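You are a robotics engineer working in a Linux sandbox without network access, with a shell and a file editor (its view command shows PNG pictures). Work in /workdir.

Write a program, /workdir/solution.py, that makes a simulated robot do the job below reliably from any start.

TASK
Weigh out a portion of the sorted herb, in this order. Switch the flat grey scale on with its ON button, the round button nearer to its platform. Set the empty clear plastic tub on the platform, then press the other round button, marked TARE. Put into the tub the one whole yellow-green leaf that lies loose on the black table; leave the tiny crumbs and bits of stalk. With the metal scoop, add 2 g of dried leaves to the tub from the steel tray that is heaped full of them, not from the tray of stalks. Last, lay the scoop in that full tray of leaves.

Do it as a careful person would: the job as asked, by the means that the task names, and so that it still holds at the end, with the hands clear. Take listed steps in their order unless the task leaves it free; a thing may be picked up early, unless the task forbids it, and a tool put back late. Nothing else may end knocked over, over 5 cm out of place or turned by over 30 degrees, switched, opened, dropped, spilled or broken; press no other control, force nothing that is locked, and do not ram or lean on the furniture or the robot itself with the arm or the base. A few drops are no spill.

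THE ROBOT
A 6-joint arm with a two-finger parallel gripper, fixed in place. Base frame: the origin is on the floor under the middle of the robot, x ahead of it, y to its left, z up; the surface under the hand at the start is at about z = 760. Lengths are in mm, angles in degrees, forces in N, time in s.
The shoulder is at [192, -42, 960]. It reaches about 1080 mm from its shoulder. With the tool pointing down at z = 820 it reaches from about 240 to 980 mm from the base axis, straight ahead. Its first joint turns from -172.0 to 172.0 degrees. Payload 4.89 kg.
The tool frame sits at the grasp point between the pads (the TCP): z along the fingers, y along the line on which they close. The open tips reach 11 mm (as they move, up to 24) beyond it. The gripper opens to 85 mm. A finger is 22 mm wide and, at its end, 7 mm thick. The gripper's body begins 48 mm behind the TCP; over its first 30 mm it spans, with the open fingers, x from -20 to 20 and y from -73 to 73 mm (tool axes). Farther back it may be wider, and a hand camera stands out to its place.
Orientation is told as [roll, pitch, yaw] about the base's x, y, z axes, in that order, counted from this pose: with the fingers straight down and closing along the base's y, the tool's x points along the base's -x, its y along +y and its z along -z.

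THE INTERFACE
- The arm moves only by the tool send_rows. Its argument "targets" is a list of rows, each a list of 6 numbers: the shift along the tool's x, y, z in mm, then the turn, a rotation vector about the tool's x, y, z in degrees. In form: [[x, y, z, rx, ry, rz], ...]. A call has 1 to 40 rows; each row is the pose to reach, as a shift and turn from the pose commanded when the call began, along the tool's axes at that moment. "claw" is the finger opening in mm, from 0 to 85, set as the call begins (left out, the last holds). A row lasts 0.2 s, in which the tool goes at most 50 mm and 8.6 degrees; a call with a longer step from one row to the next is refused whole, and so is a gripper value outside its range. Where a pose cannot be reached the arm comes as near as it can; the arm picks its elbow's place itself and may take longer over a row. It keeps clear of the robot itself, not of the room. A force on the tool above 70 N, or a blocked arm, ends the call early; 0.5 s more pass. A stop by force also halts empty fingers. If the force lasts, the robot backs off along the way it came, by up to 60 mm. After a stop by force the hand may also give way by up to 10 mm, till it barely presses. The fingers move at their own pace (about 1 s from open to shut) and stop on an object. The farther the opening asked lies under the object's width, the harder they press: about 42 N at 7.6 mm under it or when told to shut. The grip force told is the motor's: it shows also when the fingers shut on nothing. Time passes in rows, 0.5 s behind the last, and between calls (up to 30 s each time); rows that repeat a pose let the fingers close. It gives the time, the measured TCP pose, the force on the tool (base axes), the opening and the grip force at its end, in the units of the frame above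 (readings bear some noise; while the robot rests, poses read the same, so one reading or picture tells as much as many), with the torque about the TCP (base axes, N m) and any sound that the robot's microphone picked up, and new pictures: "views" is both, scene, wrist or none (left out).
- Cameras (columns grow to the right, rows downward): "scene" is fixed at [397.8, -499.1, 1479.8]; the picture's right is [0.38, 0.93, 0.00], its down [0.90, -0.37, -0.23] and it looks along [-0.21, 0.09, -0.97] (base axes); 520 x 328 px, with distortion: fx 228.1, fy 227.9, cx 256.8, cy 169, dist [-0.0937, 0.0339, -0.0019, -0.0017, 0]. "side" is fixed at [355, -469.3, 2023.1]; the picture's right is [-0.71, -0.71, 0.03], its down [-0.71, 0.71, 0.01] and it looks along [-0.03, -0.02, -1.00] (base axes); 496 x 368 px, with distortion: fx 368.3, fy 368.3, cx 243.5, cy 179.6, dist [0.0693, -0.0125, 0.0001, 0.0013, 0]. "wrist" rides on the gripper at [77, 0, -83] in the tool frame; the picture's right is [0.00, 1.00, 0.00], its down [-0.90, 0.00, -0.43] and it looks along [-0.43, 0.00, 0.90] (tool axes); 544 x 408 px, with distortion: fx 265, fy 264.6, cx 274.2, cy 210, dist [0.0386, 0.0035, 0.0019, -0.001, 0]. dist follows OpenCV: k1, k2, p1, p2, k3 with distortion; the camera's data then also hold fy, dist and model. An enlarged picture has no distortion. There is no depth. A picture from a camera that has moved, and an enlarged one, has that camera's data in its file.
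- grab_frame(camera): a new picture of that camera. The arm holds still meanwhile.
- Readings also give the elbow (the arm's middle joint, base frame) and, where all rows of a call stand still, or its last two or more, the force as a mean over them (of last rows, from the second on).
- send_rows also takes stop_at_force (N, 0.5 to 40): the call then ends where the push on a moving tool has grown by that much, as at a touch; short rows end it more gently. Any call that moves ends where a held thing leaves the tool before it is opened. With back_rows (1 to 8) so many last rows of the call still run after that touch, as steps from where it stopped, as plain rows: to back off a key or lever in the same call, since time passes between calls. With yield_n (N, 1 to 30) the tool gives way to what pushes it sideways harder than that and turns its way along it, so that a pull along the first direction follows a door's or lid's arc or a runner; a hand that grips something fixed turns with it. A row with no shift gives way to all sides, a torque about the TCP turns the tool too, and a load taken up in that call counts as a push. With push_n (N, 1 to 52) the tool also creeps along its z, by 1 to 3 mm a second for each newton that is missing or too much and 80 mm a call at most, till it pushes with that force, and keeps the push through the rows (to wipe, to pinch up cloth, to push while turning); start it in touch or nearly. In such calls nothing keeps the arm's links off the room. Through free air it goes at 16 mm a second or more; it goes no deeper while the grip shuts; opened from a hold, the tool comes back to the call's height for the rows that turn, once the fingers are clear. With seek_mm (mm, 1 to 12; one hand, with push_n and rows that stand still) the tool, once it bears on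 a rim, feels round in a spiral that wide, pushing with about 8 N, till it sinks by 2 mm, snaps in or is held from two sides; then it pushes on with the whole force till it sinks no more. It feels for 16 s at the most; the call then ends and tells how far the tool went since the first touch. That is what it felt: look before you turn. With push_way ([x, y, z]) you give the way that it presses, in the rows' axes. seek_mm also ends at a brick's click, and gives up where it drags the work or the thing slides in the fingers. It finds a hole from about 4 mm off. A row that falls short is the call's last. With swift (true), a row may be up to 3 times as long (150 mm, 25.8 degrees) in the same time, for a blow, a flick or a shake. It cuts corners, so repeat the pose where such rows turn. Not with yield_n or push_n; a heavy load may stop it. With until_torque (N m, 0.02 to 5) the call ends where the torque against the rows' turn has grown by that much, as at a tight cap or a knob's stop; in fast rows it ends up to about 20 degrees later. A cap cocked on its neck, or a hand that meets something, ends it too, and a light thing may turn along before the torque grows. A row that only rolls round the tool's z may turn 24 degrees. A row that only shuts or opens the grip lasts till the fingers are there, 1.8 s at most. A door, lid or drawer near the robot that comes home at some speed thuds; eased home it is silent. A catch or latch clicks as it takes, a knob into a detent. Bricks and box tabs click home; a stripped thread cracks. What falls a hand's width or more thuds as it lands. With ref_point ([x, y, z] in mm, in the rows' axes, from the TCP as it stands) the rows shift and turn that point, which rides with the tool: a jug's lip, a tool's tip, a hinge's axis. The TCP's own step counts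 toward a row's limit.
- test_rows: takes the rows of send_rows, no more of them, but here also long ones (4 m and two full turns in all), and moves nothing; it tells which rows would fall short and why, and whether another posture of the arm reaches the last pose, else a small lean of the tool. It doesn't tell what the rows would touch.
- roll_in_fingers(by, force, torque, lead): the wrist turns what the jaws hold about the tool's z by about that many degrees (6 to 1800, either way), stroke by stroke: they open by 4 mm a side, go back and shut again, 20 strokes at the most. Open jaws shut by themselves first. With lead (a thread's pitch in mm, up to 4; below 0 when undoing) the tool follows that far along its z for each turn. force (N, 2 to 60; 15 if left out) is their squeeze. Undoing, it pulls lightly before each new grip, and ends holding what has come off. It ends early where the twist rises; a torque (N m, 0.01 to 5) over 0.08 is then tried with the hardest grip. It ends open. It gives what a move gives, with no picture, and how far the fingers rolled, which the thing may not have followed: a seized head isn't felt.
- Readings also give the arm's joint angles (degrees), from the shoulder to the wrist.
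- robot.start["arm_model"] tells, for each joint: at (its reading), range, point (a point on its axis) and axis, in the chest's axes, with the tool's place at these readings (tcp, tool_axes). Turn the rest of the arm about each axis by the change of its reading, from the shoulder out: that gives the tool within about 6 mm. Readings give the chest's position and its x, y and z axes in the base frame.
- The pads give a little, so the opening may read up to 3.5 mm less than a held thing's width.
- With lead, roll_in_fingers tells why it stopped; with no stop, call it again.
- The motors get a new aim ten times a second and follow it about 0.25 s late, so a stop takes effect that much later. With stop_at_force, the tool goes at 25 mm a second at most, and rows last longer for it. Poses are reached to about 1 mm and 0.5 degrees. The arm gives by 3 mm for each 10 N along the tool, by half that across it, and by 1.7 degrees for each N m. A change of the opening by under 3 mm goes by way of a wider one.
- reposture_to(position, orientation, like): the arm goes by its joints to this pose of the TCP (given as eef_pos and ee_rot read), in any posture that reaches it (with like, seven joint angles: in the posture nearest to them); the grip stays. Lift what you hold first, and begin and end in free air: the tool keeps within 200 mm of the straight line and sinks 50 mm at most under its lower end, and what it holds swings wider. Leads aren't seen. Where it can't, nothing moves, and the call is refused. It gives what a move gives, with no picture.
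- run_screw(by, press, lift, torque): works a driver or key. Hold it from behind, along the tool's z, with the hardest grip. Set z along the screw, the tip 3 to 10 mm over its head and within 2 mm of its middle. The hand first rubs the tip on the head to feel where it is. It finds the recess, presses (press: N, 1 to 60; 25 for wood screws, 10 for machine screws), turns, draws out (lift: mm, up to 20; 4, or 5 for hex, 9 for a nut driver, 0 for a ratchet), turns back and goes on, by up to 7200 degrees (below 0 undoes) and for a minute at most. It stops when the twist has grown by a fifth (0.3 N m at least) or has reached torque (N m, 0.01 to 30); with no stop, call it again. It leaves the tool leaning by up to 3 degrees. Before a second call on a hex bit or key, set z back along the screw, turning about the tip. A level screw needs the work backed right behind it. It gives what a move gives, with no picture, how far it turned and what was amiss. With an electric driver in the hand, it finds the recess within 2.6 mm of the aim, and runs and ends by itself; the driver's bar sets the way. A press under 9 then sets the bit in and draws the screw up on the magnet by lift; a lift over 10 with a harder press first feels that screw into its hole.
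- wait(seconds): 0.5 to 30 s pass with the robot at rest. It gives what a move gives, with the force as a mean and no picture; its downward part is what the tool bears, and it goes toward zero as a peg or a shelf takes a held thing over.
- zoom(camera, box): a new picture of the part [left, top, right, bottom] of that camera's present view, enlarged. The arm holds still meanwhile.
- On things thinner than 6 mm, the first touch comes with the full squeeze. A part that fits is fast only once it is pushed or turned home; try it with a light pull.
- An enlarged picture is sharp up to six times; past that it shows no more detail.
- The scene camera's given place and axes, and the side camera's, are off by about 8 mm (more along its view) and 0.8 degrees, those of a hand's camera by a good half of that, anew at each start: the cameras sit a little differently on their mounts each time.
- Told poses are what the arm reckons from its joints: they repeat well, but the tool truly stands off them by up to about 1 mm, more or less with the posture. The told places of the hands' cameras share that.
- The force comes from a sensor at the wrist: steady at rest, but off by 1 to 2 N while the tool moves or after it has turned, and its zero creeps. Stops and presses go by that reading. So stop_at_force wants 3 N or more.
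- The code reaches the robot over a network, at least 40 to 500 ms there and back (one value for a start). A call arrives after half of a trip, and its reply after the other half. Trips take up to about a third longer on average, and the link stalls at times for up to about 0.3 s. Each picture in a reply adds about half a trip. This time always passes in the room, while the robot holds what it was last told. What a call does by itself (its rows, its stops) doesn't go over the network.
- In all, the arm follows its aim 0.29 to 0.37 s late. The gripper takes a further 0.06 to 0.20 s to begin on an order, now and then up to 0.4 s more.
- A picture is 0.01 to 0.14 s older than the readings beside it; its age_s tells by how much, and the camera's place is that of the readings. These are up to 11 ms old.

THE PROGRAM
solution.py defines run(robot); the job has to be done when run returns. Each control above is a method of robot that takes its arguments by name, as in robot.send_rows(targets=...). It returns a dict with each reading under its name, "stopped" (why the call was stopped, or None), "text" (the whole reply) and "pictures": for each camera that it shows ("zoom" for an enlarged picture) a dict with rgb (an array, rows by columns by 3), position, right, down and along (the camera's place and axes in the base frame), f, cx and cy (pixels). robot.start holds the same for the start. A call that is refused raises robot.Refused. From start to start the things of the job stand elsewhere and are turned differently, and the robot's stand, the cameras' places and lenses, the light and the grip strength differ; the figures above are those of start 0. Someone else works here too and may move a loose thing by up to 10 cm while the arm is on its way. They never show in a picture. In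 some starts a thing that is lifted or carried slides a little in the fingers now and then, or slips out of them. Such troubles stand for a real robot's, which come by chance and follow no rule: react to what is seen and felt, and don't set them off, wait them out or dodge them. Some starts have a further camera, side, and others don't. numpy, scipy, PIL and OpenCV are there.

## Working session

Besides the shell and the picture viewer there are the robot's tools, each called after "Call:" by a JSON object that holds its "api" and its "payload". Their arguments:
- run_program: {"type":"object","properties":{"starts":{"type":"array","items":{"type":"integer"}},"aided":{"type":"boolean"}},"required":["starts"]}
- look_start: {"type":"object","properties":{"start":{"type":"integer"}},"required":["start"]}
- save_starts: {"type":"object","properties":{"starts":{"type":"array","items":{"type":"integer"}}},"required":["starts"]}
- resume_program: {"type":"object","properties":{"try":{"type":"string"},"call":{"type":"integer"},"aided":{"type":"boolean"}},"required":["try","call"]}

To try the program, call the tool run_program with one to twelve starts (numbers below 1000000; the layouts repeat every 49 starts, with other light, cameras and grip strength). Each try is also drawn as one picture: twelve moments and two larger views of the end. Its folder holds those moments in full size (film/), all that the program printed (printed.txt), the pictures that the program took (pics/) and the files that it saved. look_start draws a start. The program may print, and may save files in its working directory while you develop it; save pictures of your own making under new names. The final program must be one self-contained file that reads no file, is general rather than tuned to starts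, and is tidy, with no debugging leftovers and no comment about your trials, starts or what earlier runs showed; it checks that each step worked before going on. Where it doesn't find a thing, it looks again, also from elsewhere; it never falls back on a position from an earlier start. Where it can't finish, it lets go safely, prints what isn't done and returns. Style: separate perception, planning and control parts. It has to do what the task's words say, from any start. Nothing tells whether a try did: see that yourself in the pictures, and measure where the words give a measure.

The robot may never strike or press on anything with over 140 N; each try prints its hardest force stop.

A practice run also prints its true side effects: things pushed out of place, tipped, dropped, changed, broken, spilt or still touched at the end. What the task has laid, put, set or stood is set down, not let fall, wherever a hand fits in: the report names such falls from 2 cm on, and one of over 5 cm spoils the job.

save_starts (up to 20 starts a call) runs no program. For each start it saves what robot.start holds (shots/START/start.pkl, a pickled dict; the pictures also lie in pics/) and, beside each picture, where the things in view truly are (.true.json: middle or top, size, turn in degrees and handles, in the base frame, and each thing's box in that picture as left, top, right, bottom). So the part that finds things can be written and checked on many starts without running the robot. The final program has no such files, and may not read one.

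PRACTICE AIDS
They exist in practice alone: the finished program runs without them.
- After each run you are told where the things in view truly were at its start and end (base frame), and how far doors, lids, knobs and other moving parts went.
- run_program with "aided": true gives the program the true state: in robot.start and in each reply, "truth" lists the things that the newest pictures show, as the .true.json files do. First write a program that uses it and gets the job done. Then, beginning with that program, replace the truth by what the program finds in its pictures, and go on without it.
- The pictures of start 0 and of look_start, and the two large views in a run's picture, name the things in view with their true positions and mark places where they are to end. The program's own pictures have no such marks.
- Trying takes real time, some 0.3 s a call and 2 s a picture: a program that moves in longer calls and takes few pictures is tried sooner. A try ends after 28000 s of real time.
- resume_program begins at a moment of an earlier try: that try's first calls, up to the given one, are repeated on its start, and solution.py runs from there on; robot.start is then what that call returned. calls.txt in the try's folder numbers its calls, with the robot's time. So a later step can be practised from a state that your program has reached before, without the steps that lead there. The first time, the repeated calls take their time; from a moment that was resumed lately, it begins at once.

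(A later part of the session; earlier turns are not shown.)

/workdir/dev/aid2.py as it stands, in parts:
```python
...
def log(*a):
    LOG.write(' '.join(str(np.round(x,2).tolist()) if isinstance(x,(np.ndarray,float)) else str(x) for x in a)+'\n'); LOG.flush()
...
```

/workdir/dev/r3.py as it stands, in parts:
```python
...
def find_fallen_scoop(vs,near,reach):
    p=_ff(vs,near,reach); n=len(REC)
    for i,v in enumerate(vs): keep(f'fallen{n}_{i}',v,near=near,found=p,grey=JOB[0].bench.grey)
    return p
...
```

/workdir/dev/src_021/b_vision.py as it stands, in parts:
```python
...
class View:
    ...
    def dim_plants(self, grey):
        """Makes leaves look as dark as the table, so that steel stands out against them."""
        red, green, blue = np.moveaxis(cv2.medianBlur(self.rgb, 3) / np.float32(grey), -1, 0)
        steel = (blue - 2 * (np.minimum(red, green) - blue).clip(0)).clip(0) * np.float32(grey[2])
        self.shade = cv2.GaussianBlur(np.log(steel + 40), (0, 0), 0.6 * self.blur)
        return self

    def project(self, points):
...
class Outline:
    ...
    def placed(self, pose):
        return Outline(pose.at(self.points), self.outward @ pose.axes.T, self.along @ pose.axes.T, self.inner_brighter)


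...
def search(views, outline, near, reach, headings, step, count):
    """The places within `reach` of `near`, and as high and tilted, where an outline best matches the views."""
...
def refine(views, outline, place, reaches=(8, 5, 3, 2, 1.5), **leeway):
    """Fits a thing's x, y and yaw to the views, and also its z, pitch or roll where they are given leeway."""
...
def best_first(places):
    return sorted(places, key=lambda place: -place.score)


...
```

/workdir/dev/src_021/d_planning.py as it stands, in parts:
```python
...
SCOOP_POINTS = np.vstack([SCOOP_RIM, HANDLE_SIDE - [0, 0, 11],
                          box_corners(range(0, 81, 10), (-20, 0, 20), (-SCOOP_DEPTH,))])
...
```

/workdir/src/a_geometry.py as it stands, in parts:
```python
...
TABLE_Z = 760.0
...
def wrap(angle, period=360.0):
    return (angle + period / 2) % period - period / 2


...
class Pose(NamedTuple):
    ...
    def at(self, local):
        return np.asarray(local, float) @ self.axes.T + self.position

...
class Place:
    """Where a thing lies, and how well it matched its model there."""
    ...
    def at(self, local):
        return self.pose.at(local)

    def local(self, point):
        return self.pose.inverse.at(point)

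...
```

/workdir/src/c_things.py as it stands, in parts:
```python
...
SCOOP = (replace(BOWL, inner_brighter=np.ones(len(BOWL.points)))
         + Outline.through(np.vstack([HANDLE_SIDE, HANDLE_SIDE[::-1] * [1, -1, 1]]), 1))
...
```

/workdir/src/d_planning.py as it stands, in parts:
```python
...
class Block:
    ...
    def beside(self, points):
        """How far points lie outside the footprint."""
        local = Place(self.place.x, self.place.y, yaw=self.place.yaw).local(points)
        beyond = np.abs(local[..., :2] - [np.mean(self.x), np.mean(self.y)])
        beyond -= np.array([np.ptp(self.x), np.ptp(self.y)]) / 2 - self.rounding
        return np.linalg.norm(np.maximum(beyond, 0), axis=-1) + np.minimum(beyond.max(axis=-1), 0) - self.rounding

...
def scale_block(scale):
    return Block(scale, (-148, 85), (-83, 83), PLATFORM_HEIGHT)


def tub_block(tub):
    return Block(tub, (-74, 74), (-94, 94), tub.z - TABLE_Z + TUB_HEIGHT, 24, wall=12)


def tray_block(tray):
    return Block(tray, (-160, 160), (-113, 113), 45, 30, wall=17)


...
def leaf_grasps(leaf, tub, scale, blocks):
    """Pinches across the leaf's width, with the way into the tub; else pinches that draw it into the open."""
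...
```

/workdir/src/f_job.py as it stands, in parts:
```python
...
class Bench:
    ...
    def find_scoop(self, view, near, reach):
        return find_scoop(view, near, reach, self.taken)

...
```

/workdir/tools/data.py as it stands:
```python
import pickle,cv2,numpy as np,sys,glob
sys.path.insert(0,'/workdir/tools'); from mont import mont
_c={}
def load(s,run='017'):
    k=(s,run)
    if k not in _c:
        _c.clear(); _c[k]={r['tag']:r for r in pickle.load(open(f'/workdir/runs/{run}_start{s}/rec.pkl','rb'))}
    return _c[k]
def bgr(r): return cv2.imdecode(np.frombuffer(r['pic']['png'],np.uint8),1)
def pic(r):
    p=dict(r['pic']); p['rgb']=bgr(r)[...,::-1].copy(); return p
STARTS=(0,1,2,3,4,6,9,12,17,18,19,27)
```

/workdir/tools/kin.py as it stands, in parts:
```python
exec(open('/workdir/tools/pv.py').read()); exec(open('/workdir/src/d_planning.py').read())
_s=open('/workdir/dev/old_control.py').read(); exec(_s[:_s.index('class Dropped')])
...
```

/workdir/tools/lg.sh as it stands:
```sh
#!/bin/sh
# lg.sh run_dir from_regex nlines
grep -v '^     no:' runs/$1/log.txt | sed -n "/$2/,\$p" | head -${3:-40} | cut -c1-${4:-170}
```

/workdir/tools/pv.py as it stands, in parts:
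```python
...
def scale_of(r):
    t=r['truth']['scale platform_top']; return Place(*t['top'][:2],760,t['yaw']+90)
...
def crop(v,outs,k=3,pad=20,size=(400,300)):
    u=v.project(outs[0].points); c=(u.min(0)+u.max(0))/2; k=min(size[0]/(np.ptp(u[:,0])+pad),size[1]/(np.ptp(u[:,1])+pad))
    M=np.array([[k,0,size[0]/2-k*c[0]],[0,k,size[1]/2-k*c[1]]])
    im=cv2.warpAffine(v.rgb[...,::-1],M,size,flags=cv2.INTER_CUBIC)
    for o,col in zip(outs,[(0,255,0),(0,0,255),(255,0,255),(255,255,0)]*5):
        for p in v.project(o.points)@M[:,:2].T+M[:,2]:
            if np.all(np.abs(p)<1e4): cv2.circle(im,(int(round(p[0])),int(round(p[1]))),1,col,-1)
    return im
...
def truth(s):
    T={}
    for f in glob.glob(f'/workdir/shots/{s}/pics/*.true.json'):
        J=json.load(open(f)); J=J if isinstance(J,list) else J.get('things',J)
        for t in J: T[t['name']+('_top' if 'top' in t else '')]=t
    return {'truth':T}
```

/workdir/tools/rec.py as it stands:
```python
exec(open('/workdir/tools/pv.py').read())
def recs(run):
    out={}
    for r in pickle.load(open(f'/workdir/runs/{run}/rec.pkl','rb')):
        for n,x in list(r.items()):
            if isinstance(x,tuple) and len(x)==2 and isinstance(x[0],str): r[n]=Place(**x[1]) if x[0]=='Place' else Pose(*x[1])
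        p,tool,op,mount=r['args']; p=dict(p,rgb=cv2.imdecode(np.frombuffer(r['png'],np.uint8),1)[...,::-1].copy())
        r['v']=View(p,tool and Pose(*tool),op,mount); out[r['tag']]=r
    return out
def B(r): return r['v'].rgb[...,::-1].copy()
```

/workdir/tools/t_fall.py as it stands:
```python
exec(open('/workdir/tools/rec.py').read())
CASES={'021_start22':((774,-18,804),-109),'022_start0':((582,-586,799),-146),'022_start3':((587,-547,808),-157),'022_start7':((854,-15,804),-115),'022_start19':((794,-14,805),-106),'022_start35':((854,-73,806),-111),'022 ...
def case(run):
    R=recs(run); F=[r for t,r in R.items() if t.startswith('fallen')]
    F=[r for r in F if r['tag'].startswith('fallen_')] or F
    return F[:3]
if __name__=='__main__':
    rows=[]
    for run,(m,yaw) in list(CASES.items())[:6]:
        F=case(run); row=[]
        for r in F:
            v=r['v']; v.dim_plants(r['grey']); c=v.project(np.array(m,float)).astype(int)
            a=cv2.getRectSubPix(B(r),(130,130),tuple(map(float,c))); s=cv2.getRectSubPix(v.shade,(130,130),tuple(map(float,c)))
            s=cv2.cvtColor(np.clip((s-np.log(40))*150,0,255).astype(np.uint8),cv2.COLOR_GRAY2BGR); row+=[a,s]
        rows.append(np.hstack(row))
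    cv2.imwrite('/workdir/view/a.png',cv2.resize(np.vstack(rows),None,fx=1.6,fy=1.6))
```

```bash
cd /workdir && tools/lg.sh 024_start9 '^32[0-9]s' 90 190; cat runs/024_start9/printed.txt; tail -60 runs/024_start9/calls.txt | cut -c1-150; ls runs/024_start9/pics | tail -30
```

```text
320s #155 p63   grip = 23.60
323s #157 p63   grip = 19.50
326s #159 p64   scoop_in_hand = Pose[14.4, 1.9, 20.8][-167.5, -50.6, 2.9]
   stop: stopped in row 12: the held thing left the tool; the commanded pose is now the measured on [463.3, -478.2, 839.5] [-0.2, 0.3, -0.6]
MISHAP what the fingers held slipped out of them
329s #160 > let_go
331s #161 p64   grip = 30.10
332s #162 > study_scoop
342s #171 p70   find_fallen_scoop = P(433,-420,26 y41 p-1 r-13 s0.72)
342s #171 p70   study_scoop = P(433,-420,26 y41 p-1 r-13 s0.72)
342s #171 > close_in scoop
348s #174 p71   follow_scoop = P(432,-421,28 y42 p0 r-10 s0.68)
352s #175 p72   follow_scoop = P(432,-421,28 y41 p0 r-10 s0.70)
354s #176 p73   follow_scoop = P(432,-422,28 y42 p0 r-11 s0.72)
354s #176 p73   close_in = [Grasp(Pose[407.6, -445.9, 788.6][180.0, -41.4, 42.1] c0 fTrue),P(432,-422,28 y42 p0 r-11 s0.72)]
356s #177 p73   grip = 24.50
360s #179 p73   grip = 20.10
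362s #181 p74   scoop_in_hand = Pose[14.5, -2.1, 21.0][166.4, -50.8, -1.8]
   stop: stopped in row 16: the held thing left the tool; the commanded pose is now the measured on [521.7, -524.0, 862.8] [1.0, 0.3, -0.4]
MISHAP what the fingers held slipped out of them
366s #182 > let_go
368s #183 p74   grip = 30.10
370s #184 > study_scoop
379s #193 p80   find_fallen_scoop = P(513,-520,20 y8 p-8 r187 s0.48)
379s #193 p80   study_scoop = P(513,-520,20 y8 p-8 r187 s0.48)
379s #193 > close_in scoop
379s #193 close_in raised StepFailed('there is no way to grip the scoop')
379s #193 lay_scoop raised StepFailed('there is no way to grip the scoop')
379s #193 > let_go
382s #194 p80   grip = 84.90
Stopped: there is no way to grip the scoop. Not done: laying the scoop in the tray; checking the portion at the end.
1844 =0 939 =2 area 2928
138 274.2 s send_rows
139 279.5 s send_rows
140 281.8 s send_rows
141 284.8 s send_rows
142 287.3 s send_rows
143 287.7 s zoom
144 293.5 s send_rows
145 297.2 s send_rows
146 298.9 s send_rows
147 301.0 s send_rows
148 301.1 s test_rows
149 304.6 s send_rows
150 305.7 s test_rows
151 309.0 s send_rows
152 311.1 s send_rows
153 314.8 s send_rows
154 317.7 s send_rows
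155 319.7 s send_rows
156 321.6 s send_rows
157 323.3 s send_rows
158 324.8 s send_rows
159 325.8 s send_rows
160 328.9 s send_rows
161 330.8 s send_rows
162 332.5 s send_rows
163 332.7 s test_rows
164 336.6 s send_rows
165 336.8 s zoom
166 337.1 s test_rows
167 339.6 s send_rows
168 339.9 s zoom
169 340.2 s test_rows
170 341.5 s send_rows
171 341.7 s zoom
172 344.0 s test_rows
173 345.9 s send_rows
174 347.9 s send_rows
175 351.6 s send_rows
176 354.5 s send_rows
177 356.2 s send_rows
178 358.1 s send_rows
179 359.8 s send_rows
180 361.3 s send_rows
181 362.5 s send_rows
182 366.4 s send_rows
183 368.3 s send_rows
184 369.8 s send_rows
185 370.0 s test_rows
186 374.2 s send_rows
187 374.5 s zoom
188 374.8 s test_rows
189 377.3 s send_rows
190 377.6 s zoom
191 377.9 s test_rows
192 379.1 s send_rows
193 379.4 s zoom
194 382.1 s send_rows
195 382.3 s test_rows
196 384.8 s send_rows
197 385.0 s zoom
202_zoom.json
202_zoom.png
204_wrist.json
204_wrist.png
205_zoom.json
205_zoom.png
208_wrist.json
208_wrist.png
209_wrist.json
209_wrist.png
211_wrist.json
211_wrist.png
216_wrist.json
216_wrist.png
221_wrist.json
221_wrist.png
223_zoom.json
223_zoom.png
225_wrist.json
225_wrist.png
226_zoom.json
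226_zoom.png
228_wrist.json
228_wrist.png
229_zoom.json
229_zoom.png
232_wrist.json
232_wrist.png
233_zoom.json
233_zoom.png
```

```bash
cd /workdir && cat tools/mont.py; python3 - <<'E'
import cv2,numpy as np,glob
fs=sorted(glob.glob('runs/024_start9/pics/*.png'))
print([f.split('/')[-1] for f in fs[-22:]])
sel=fs[-20:-2]
ims=[]
for f in sel:
    a=cv2.resize(cv2.imread(f),(400,300)); cv2.putText(a,f.split('/')[-1],(5,20),0,0.6,(0,255,255),2); ims.append(a)
while len(ims)%4: ims.append(ims[0]*0)
cv2.imwrite('view/a.png',np.vstack([np.hstack(ims[i:i+4]) for i in range(0,len(ims),4)]))
E
```

```text
import sys,cv2,numpy as np
def mont(files,cols,out,scale=1.0,labels=None):
    ims=[cv2.imread(f) if isinstance(f,str) else f for f in files]
    h=max(i.shape[0] for i in ims); w=max(i.shape[1] for i in ims)
    rows=(len(ims)+cols-1)//cols
    M=np.zeros((rows*h,cols*w,3),np.uint8)
    for k,i in enumerate(ims):
        i=i.copy()
        lab=labels[k] if labels else (files[k][-28:] if isinstance(files[k],str) else str(k))
        cv2.putText(i,lab,(3,14),0,0.45,(0,255,255),1)
        M[(k//cols)*h:(k//cols)*h+i.shape[0],(k%cols)*w:(k%cols)*w+i.shape[1]]=i
    if scale!=1: M=cv2.resize(M,None,fx=scale,fy=scale,interpolation=cv2.INTER_AREA if scale<1 else cv2.INTER_CUBIC)
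    cv2.imwrite(out,M)
if __name__=='__main__':
    mont(sys.argv[4:],int(sys.argv[1]),sys.argv[3],float(sys.argv[2]))
['184_wrist.png', '185_wrist.png', '187_wrist.png', '192_wrist.png', '198_wrist.png', '199_zoom.png', '201_wrist.png', '202_zoom.png', '204_wrist.png', '205_zoom.png', '208_wrist.png', '209_wrist.png', '211_wrist.png', '216_wrist.png', '221_wrist.png', '223_zoom.png', '225_wrist.png', '226_zoom.png', '228_wrist.png', '229_zoom.png', '232_wrist.png', '233_zoom.png']
```

View /workdir/view/a.png

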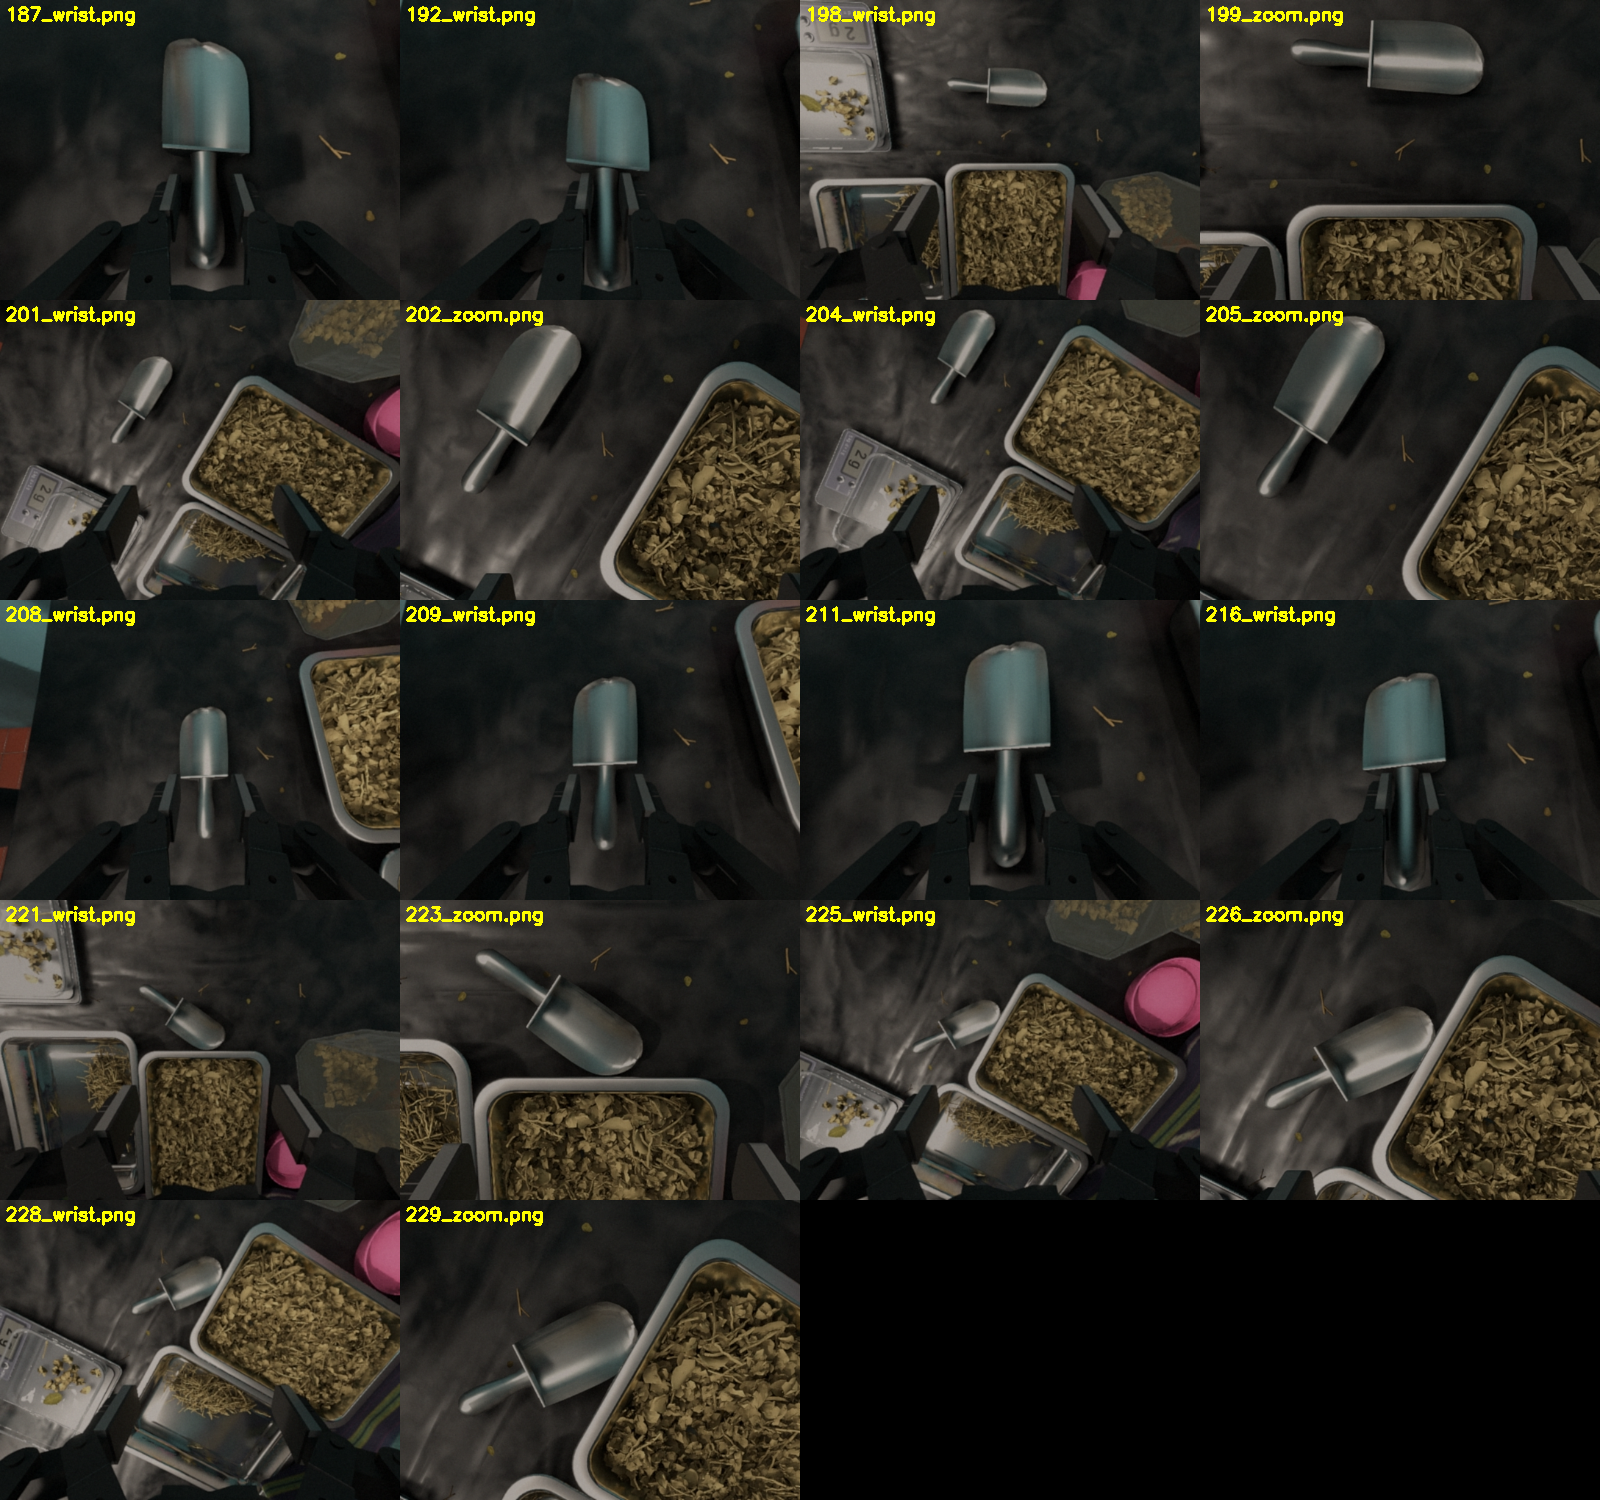

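```bash
cd /workdir && cat tools/pv.py; grep -c 'slipped' runs/024_*/log.txt; grep -h 'calibrate =\|find_trays' runs/024_start9/log.txt runs/024_start7/log.txt | cut -c1-200
cat > /tmp/a.py <<'E'
exec(open('/workdir/tools/rec.py').read()); exec(open('/workdir/src/d_planning.py').read())
R=recs('024_start9'); F=[r for t,r in R.items() if t.startswith('fallen')][-3:]
views=[r['v'].dim_plants(r['grey']) for r in F]; near=F[0]['near']; print(near)
rough = [place for height in (8, 28, 45, 60, 75) for place in search(views, SCOOP, Place(near.x, near.y, TABLE_Z + height, pitch=5), 150, range(0, 360, 6), 3, 2)]
fits = [refine(views, SCOOP, replace(place, roll=roll), z=12, pitch=12, roll=15) for place in rough + [near] for roll in (0, 180)]
for p in best_first(fits)[:8]: print(np.round([p.x,p.y,p.z-760,p.yaw,p.pitch,p.roll,p.score*100,p.at(SCOOP_POINTS)[:,2].min()-760]))
ims=[]
for r in F:
    a=cv2.resize(B(r),None,fx=2,fy=2,interpolation=cv2.INTER_CUBIC); c=r['v'].project(best_first(fits)[0].at([20,0,0]))*2
    ims.append(cv2.getRectSubPix(cv2.convertScaleAbs(a,alpha=1.6),(560,560),tuple(map(float,c))))
cv2.imwrite('/workdir/view/a.png',np.hstack(ims))
E
python3 /tmp/a.py
```

```text
import time
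exec(open('/workdir/tools/data.py').read())
for _f in ('a_geometry','b_vision','c_things'):
    try: exec(open(f'/workdir/src/{_f}.py').read())
    except FileNotFoundError: pass
def view(r,mount=np.zeros(6)): return View(pic(r),pose_of(r),r['width'],mount)
def scale_of(r):
    t=r['truth']['scale platform_top']; return Place(*t['top'][:2],760,t['yaw']+90)
def place_of(r,n,dyaw=0):
    t=r['truth'][n]; return Place(*t['centre'][:2],760,t['yaw']+dyaw)
def draw(v,outs=(),k=1,mask=True):
    im=v.rgb[...,::-1].copy()
    if mask: im[v.clear==0,2]=110
    if k!=1: im=cv2.resize(im,None,fx=k,fy=k,interpolation=cv2.INTER_CUBIC)
    for o,c in zip(outs,[(0,255,0),(0,0,255),(255,0,255),(255,255,0)]*5):
        for u in (v.project(o.points)+.5)*k-.5:
            if 0<=u[0]<im.shape[1]-1 and 0<=u[1]<im.shape[0]-1: im[int(round(u[1])),int(round(u[0]))]=c
    return im
def crop(v,outs,k=3,pad=20,size=(400,300)):
    u=v.project(outs[0].points); c=(u.min(0)+u.max(0))/2; k=min(size[0]/(np.ptp(u[:,0])+pad),size[1]/(np.ptp(u[:,1])+pad))
    M=np.array([[k,0,size[0]/2-k*c[0]],[0,k,size[1]/2-k*c[1]]])
    im=cv2.warpAffine(v.rgb[...,::-1],M,size,flags=cv2.INTER_CUBIC)
    for o,col in zip(outs,[(0,255,0),(0,0,255),(255,0,255),(255,255,0)]*5):
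        for p in v.project(o.points)@M[:,:2].T+M[:,2]:
            if np.all(np.abs(p)<1e4): cv2.circle(im,(int(round(p[0])),int(round(p[1]))),1,col,-1)
    return im
def err(p,t,period=360): 
    l=t.local(p.origin); return np.array([l[0],l[1],wrap(p.yaw-t.yaw,period)])
np.set_printoptions(precision=1,suppress=True,linewidth=220)
MM=pickle.load(open('/workdir/tools/mounts.pkl','rb'))
def rr(q,q0,rad,sg,sp=4):
    m=Outline.rounded((-q0[0],q0[0]),(-q0[1],q0[1]),rad,q[2],sg,sp)
    m.points[:,:2]*=np.array(q[:2])/q0[:2]; return m
import json
def truth(s):
    T={}
    for f in glob.glob(f'/workdir/shots/{s}/pics/*.true.json'):
        J=json.load(open(f)); J=J if isinstance(J,list) else J.get('things',J)
        for t in J: T[t['name']+('_top' if 'top' in t else '')]=t
    return {'truth':T}
runs/024_start0/log.txt:1
runs/024_start12/log.txt:0
runs/024_start17/log.txt:0
runs/024_start22/log.txt:0
runs/024_start26/log.txt:1
runs/024_start29/log.txt:0
runs/024_start3/log.txt:0
runs/024_start5/log.txt:1
runs/024_start7/log.txt:2
runs/024_start9/log.txt:2
18s #12 p6   calibrate = [[-2.4, 3.0, -5.8, -0.0, -0.1, 0.5],P(269,-625,0 y314 p0 r0 s0.79)]
22s #16 p7   find_trays = [P(661,-602,0 y134 p0 r0 s1.00),P(514,-781,0 y134 p0 r0 s0.29)]
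17s #12 p6   calibrate = [[-3.6, 4.3, 4.7, 0.0, -0.4, 0.4],P(683,-250,0 y-0 p0 r0 s0.81)]
21s #16 p7   find_trays = [P(943,44,0 y-1 p0 r0 s1.00),P(966,-186,0 y-1 p0 r0 s0.26)]
Place(x=np.float64(546.6051662018309), y=np.float64(-519.3798590558163), z=np.float64(858.8324493663629), yaw=np.float64(6.855975841923778), pitch=np.float64(4.28168198442874), roll=np.float64(-14.968295053369763), score=0.0)
[ 513. -520.   20.    8.   -8.  187.   48.   16.]
[ 512. -520.   21.    8.   -7.  188.   48.   17.]
[ 503. -522.   15.    9.    3.  172.   47.    8.]
[ 512. -521.   21.    8.    8.    5.   47.  -18.]
[ 513. -520.   22.    8.   -6.  188.   46.   18.]
[ 504. -521.   20.    8.    6.   -6.   46.  -15.]
[ 512. -520.   21.    8.    4.   -4.   43.  -11.]
[ 513. -520.   22.    8.   -2.   -3.   42.   -5.]
```

View /workdir/view/a.png

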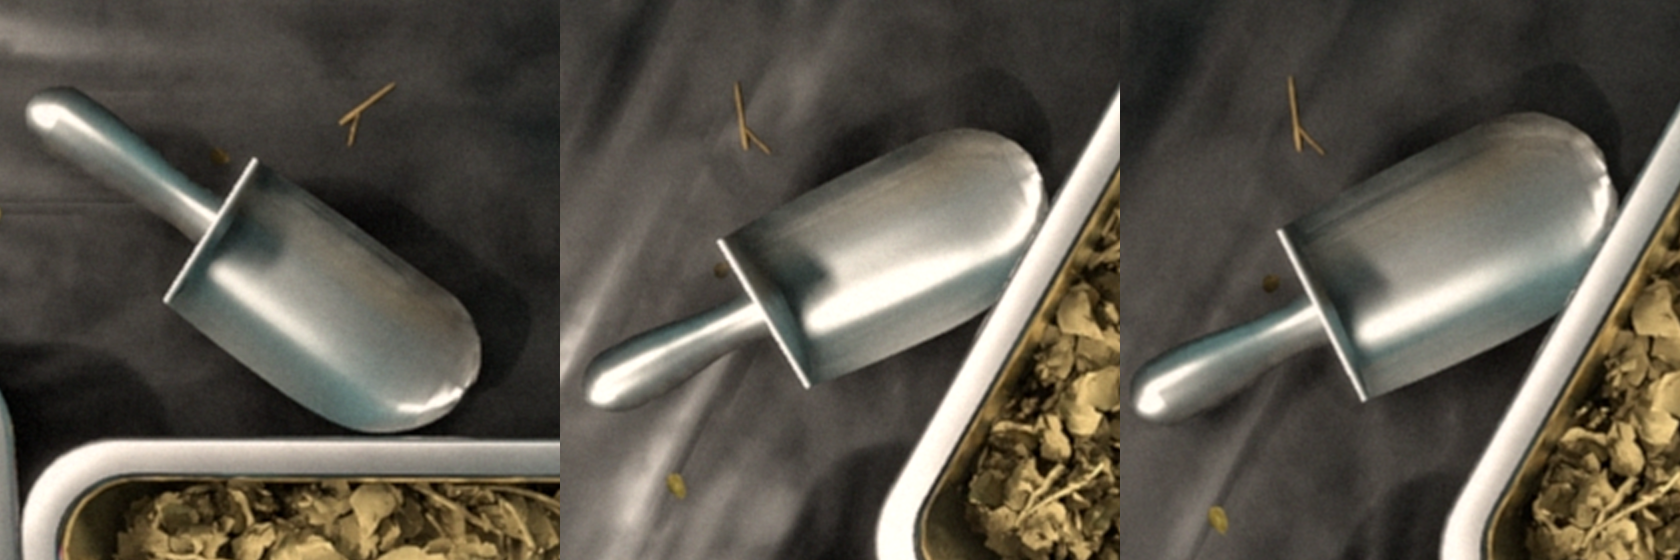

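```bash
cd /workdir && cat > /tmp/a.py <<'E'
exec(open('/workdir/tools/rec.py').read()); exec(open('/workdir/src/d_planning.py').read())
R=recs('024_start9'); F=[r for t,r in R.items() if t.startswith('fallen')][-3:]
near=F[0]['near']
def sh(p): print(np.round([p.x,p.y,p.z-760,p.yaw,p.pitch,p.roll,p.score*100,p.at(SCOOP_POINTS)[:,2].min()-760]))
for r in F:
    p=find_scoop(r['v'],near,150,lambda x:False); p and sh(p)
views=[r['v'] for r in F]
for dim in (0,1):
  if dim: views=[r['v'].dim_plants(r['grey']) for r in F]
  for roll in (-25,-13,0,13,25):
    p=refine(views,SCOOP,Place(508,-521,787,8,0,roll),z=12,pitch=12,roll=15); sh(p)
ims=[]
p=refine(views,SCOOP,Place(508,-521,787,8,0,13),z=12,pitch=12,roll=15)
ims=[crop(v,[SCOOP.placed(p.pose)],size=(500,400)) for v in views]
cv2.imwrite('/workdir/view/a.png',np.hstack(ims))
E
python3 /tmp/a.py
```

```text
[ 505. -522.   28.    9.    0.   11.   73.   -0.]
[ 504. -521.   20.    8.    2.   -8.   45.  -10.]
[ 505. -522.   27.    9.   -1.   12.   66.   -1.]
[ 505. -522.   27.    9.   -1.   12.   66.   -1.]
[ 505. -522.   27.    9.   -1.   12.   66.   -1.]
[ 505. -522.   27.    9.   -1.   12.   66.   -1.]
[ 505. -522.   26.    9.   -1.   12.   64.   -2.]
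[ 505. -522.   27.    9.   -1.   12.   64.   -1.]
[ 505. -522.   27.    9.   -1.   12.   64.   -1.]
[ 505. -522.   27.    9.   -1.   12.   64.   -1.]
[ 505. -522.   27.    9.   -1.   12.   64.   -1.]
```

View /workdir/view/a.png

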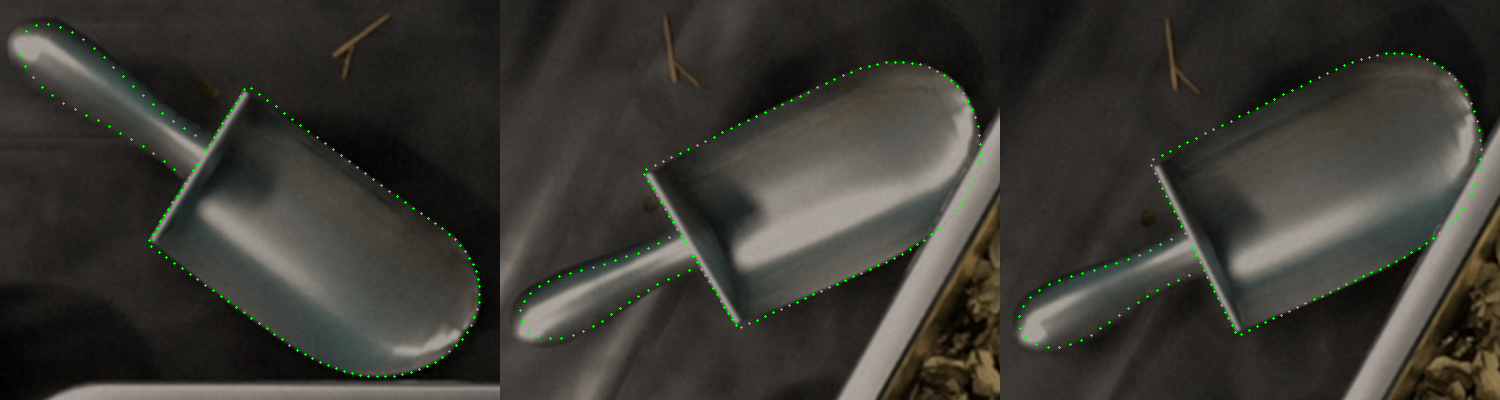

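```bash
cd /workdir && for s in 0 5 7 26; do echo == $s; grep -v '^     no' runs/024_start$s/log.txt | grep -B3 -A4 'MISHAP what' | cut -c1-200; done
```

```text
== 0
   stop: stopped in row 4: the force on the tool changed by as much as was asked; the commanded pos [356.1, -505.9, 781.3] [-0.6, 0.0, 0.3]
145s #93 p35   grip = 25.20
   stop: stopped in row 7: the held thing left the tool; the commanded pose is now the measured one [386.2, -454.0, 789.7] [-0.6, -0.5, -0.5]
MISHAP what the fingers held slipped out of them
148s #94 > let_go
150s #95 p35   grip = 33.60
155s #99 > seek leaf
159s #101 p38   find_leaf = P(397,-466,0 y18 p-0 r-0 s1.00)
== 5
193s #105 p45   grip = 24.00
197s #107 p45   grip = 19.50
   stop: stopped in row 1: the held thing left the tool; the commanded pose is now the measured one [539.8, -9.1, 812.7] [-0.5, 0.0, -0.2]
MISHAP what the fingers held slipped out of them
199s #109 > let_go
201s #110 p46   grip = 30.00
203s #111 > study_scoop
211s #120 p52   find_fallen_scoop = P(549,16,28 y92 p-1 r12 s0.74)
== 7
232s #134 > load_scoop
236s #135 p53   has_moved = False
   stop: stopped in row 1: the held thing left the tool; the commanded pose is now the measured one [848.5, -38.2, 853.7] [0.1, -0.8, 0.1]
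MISHAP what the fingers held slipped out of them
247s #138 load_scoop raised Mishap('what the fingers held slipped out of them')
247s #138 > let_go
249s #139 p53   grip = 30.00
251s #140 > weigh
== 26
136s #76 p34   close_in = [Grasp(Pose[346.3, -464.0, 787.0][180.0, 0.0, 52.2] c162 fFalse),P(346,-464,0 y-58 p-0 r-0 s0.94)]
141s #79 p34   grip = 22.00
   stop: stopped in row 4: the held thing left the tool; the commanded pose is now the measured one [353.7, -455.3, 789.3] [0.0, 0.0, -0.5]
MISHAP what the fingers held slipped out of them
142s #80 > let_go
144s #81 p34   grip = 32.40
148s #85 > seek leaf
153s #87 p37   find_leaf = P(342,-475,0 y-115 p-0 r-0 s0.99)
```

```bash
cd /workdir && cat > /tmp/a.py <<'E'
exec(open('/workdir/tools/t_fall.py').read().split("if __name__")[0]); exec(open('/workdir/src/d_planning.py').read())
ims=[]
CASES['024_start7']=None
for run in CASES:
    F=case(run) if CASES[run] else [r for t,r in recs(run).items() if t.startswith('fallen')][-3:]
    if len(F)<3: print(run,len(F)); continue
    views=[r['v'].dim_plants(r['grey']) for r in F]; p=find_fallen_scoop(views,F[0]['near'],150)
    s=int(run.split('start')[1]); 
    import re
    m=re.search(r'find_trays = \[P\((-?\d+),(-?\d+),0 y(-?\d+)',open(f'/workdir/runs/{run}/log.txt').read()); S=scale_of(truth(s))
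    tray=Place(float(m[1]),float(m[2]),760,float(m[3])); 
    if tray.local([0,0,760])[0]>0: tray.yaw+=180
    if p is None: print(run,None); continue
    print(run,tray.local(p.origin),np.round([wrap(p.yaw-tray.yaw),p.pitch,p.roll,p.score*100]),'beside',tray_block(tray).beside(p.at([[x,0,-5.7] for x in (0,-22,-40,-66)])))
    ims.append(crop(views[0],[SCOOP.placed(p.pose)],pad=90,size=(400,300)))
while len(ims)%4: ims.append(ims[0]*0)
cv2.imwrite('/workdir/view/a.png',np.vstack([np.hstack(ims[i:i+4]) for i in range(0,len(ims),4)]))
E
python3 /tmp/a.py
```

```text
021_start22 None
022_start0 [-67.1 -61.8  61.3] [79. 13.  9. 39.] beside [-50.1 -29.1 -11.8  13.1]
022_start3 [-98.9 -81.   59.9] [69.  7. -6. 58.] beside [-31.1 -10.8   5.8  29.9]
022_start7 [-93.8 -74.7  57. ] [67. 10.  7. 54.] beside [-37.6 -17.8  -1.5  22. ]
022_start19 [-100.5  -76.1   57.5] [77.  9.  4. 61.] beside [-36.1 -15.    2.3  27.2]
022_start35 [-94.6 -83.7  61.4] [68. 12. -6. 52.] beside [-28.   -8.    8.4  32.1]
022_start1 [-62.5 -68.9  56.6] [56.  6. 11. 57.] beside [-44.3 -26.2 -11.4  10. ]
022_start17 [-93.8 -71.6  54.5] [66. 12. -0. 53.] beside [-40.4 -20.8  -4.7  18.5]
022_start12 [-104.9  -80.3   57. ] [59. 11. -0. 47.] beside [-31.8 -13.2   2.   24.6]
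024_start7 [-89.6 -71.4  55.1] [68. 11. -1. 54.] beside [-40.5 -20.5  -4.1  19.6]
```

View /workdir/view/a.png

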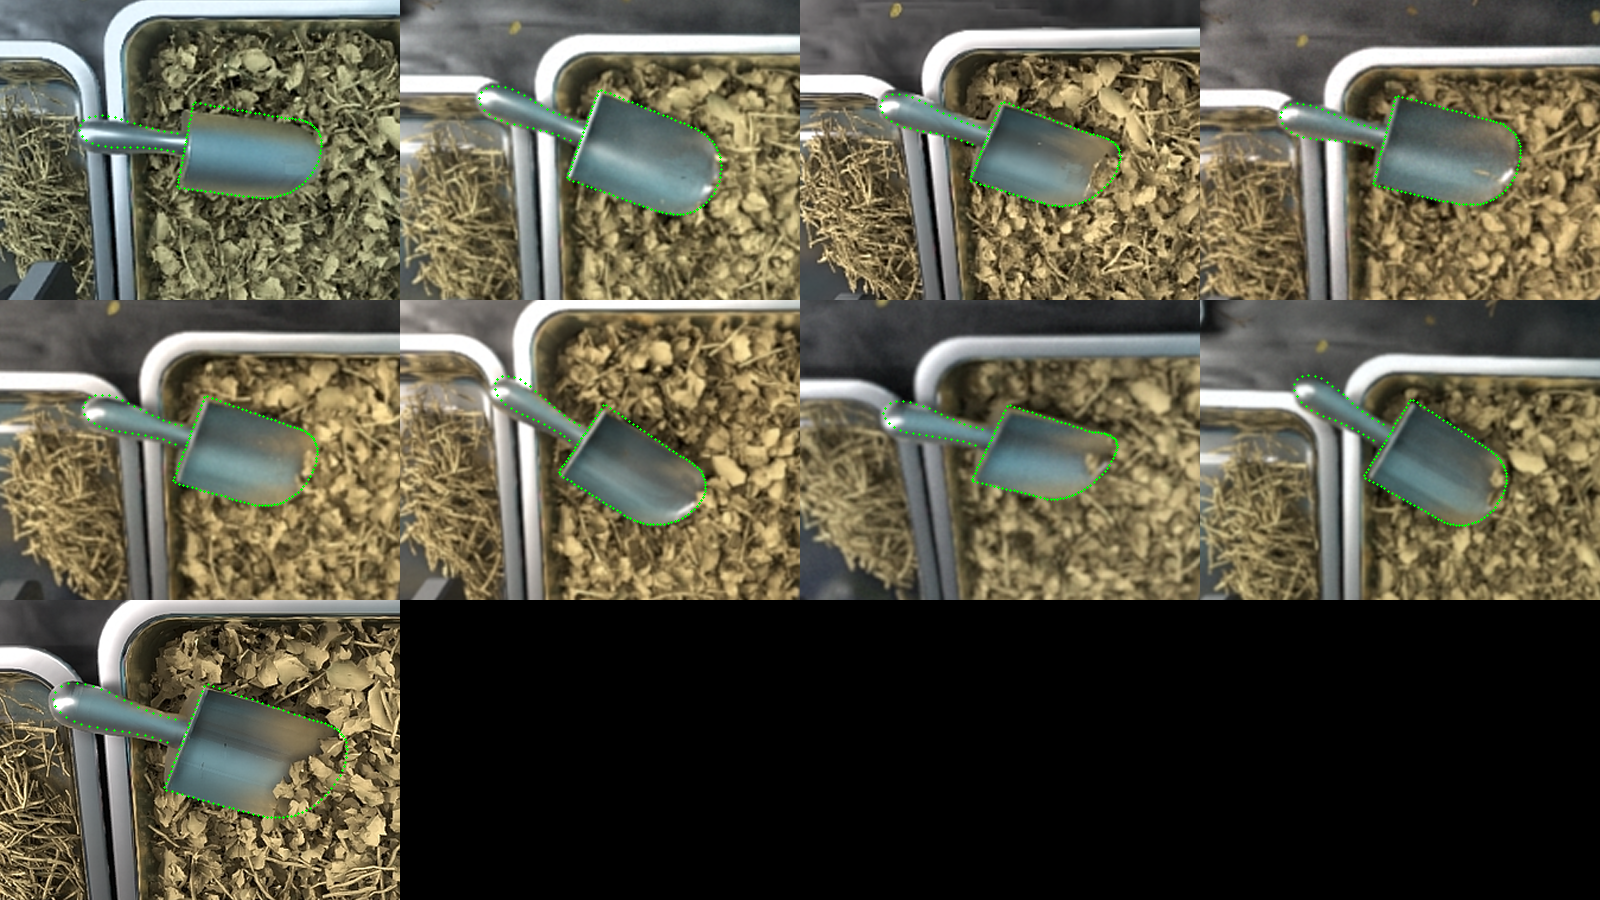

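```bash
cd /workdir && cat > /tmp/a.py <<'E'
exec(open('/workdir/tools/pv.py').read()); exec(open('/workdir/src/d_planning.py').read())
T=truth(0)['truth']; print({k:(v.get('size'),v.get('yaw')) for k,v in T.items() if any(w in k for w in ('leaf','scoop','tub'))}); print(list(T))
for s in range(36):
    r=truth(s); T=r['truth']; S=scale_of(r); S=S if S.local([0,0,760])[0]<0 else replace(S,yaw=wrap(S.yaw+180))
    n=[k for k in T if 'leaf' in k]
    if not n: print(s,'-'); continue
    t=T[n[0]]; c=t.get('centre',t.get('middle')); L=Place(c[0],c[1],760,t['yaw'])
    tub=Place(S.x,S.y,781,S.yaw); bl=[scale_block(S),tub_block(tub)]
    out=[]
    for dy in (0,90):
        g=leaf_grasps(replace(L,yaw=L.yaw+dy),tub,S,bl); out.append((g[0].final,round(g[0].cost)) if g else None)
    print(s,S.local(L.origin)[:2],round(wrap(L.yaw-S.yaw,180)),'beside %.0f %.0f'%(bl[0].beside(L.origin),bl[1].beside(L.origin)),out)
E
python3 /tmp/a.py
```

```text
{'weighing tub': ([148.0, 188.0, 44.0], -51.0), 'stemmed leaf': ([44.0, 26.0, 6.0], -1.0), 'tea scoop': ([169.0, 59.0, 35.0], -102.0)}
['scale power button', 'weighing tub', 'scale platform_top', 'scale tare button', 'stemmed leaf', 'tea scoop', 'herb tray', 'herb tray_top', 'kitchen scale']
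0 [-21.9 140.7] 44 beside 58 47 [(False, 74), (True, 58)]
1 [ 24. 136.] 72 beside 53 42 [(True, 4), (False, 113)]
2 [-186.7  223.4] 70 beside 148 181 [(True, 4), (True, 0)]
3 [-25.5 165.5] 15 beside 82 71 [(True, 2), (True, 2)]
4 [-83. 231.] -43 beside 148 140 [(True, 1), (True, 4)]
5 [-90. 249.] -90 beside 166 159 [(True, 3), (True, 2)]
6 [ -2.1 381.1] 65 beside 298 287 [(True, 4), (True, 0)]
7 [-108.  116.] 15 beside 33 50 [(False, 132), (True, 2)]
8 [-129.  126.] 22 beside 43 73 [(True, 15), (True, 2)]
9 [-87.7 404.5] 54 beside 321 313 [(True, 4), (True, 0)]
10 [-59. 256.] 82 beside 173 162 [(True, 3), (True, 1)]
11 [-26.9 193.7] 11 beside 111 100 [(True, 2), (True, 2)]
12 [-40. 164.] -44 beside 81 70 [(True, 1), (True, 4)]
13 [  8. 384.] 51 beside 301 290 [(True, 4), (True, 0)]
14 [-132.9  329.5] 52 beside 247 248 [(True, 4), (True, 0)]
15 [ 37. 401.] 2 beside 318 307 [(True, 2), (True, 3)]
16 [ 25. 163.] -14 beside 80 69 [(True, 1), (True, 4)]
17 [-75.7 241.1] 26 beside 158 149 [(True, 3), (True, 2)]
18 [ -2.1 351.4] -15 beside 268 257 [(True, 1), (True, 4)]
19 [-93. 221.] -23 beside 138 133 [(True, 0), (True, 4)]
20 [ 11. 287.] -29 beside 204 193 [(True, 0), (True, 4)]
21 [ 31.8 429.2] 29 beside 346 335 [(True, 3), (True, 2)]
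22 [ 22. 170.] 71 beside 87 76 [(True, 4), (True, 1)]
23 [-76. 189.] -84 beside 106 98 [(True, 3), (True, 2)]
24 [-179.  225.] 55 beside 147 178 [(True, 4), (True, 0)]
25 [-37. 407.] 38 beside 324 313 [(True, 3), (True, 1)]
26 [-53.7 114.6] -11 beside 32 21 [(False, 162), (True, 64)]
27 [-122.  413.] -38 beside 330 326 [(True, 0), (True, 4)]
28 [-72.1 198. ] -33 beside 115 106 [(True, 0), (True, 4)]
29 [ 46.  154.9] -31 beside 72 61 [(True, 34), (True, 4)]
30 [-139.3  210. ] -16 beside 127 142 [(True, 1), (True, 4)]
31 [-200.1  252.4] 14 beside 180 212 [(True, 2), (True, 2)]
32 [-54. 380.] -51 beside 297 286 [(True, 1), (True, 3)]
33 [ 28.3 404.5] -52 beside 321 310 [(True, 1), (True, 3)]
34 [ 38.2 181. ] -5 beside 98 87 [(True, 1), (True, 3)]
35 [ 24. 123.] 18 beside 40 29 [(False, 113), (True, 39)]
```

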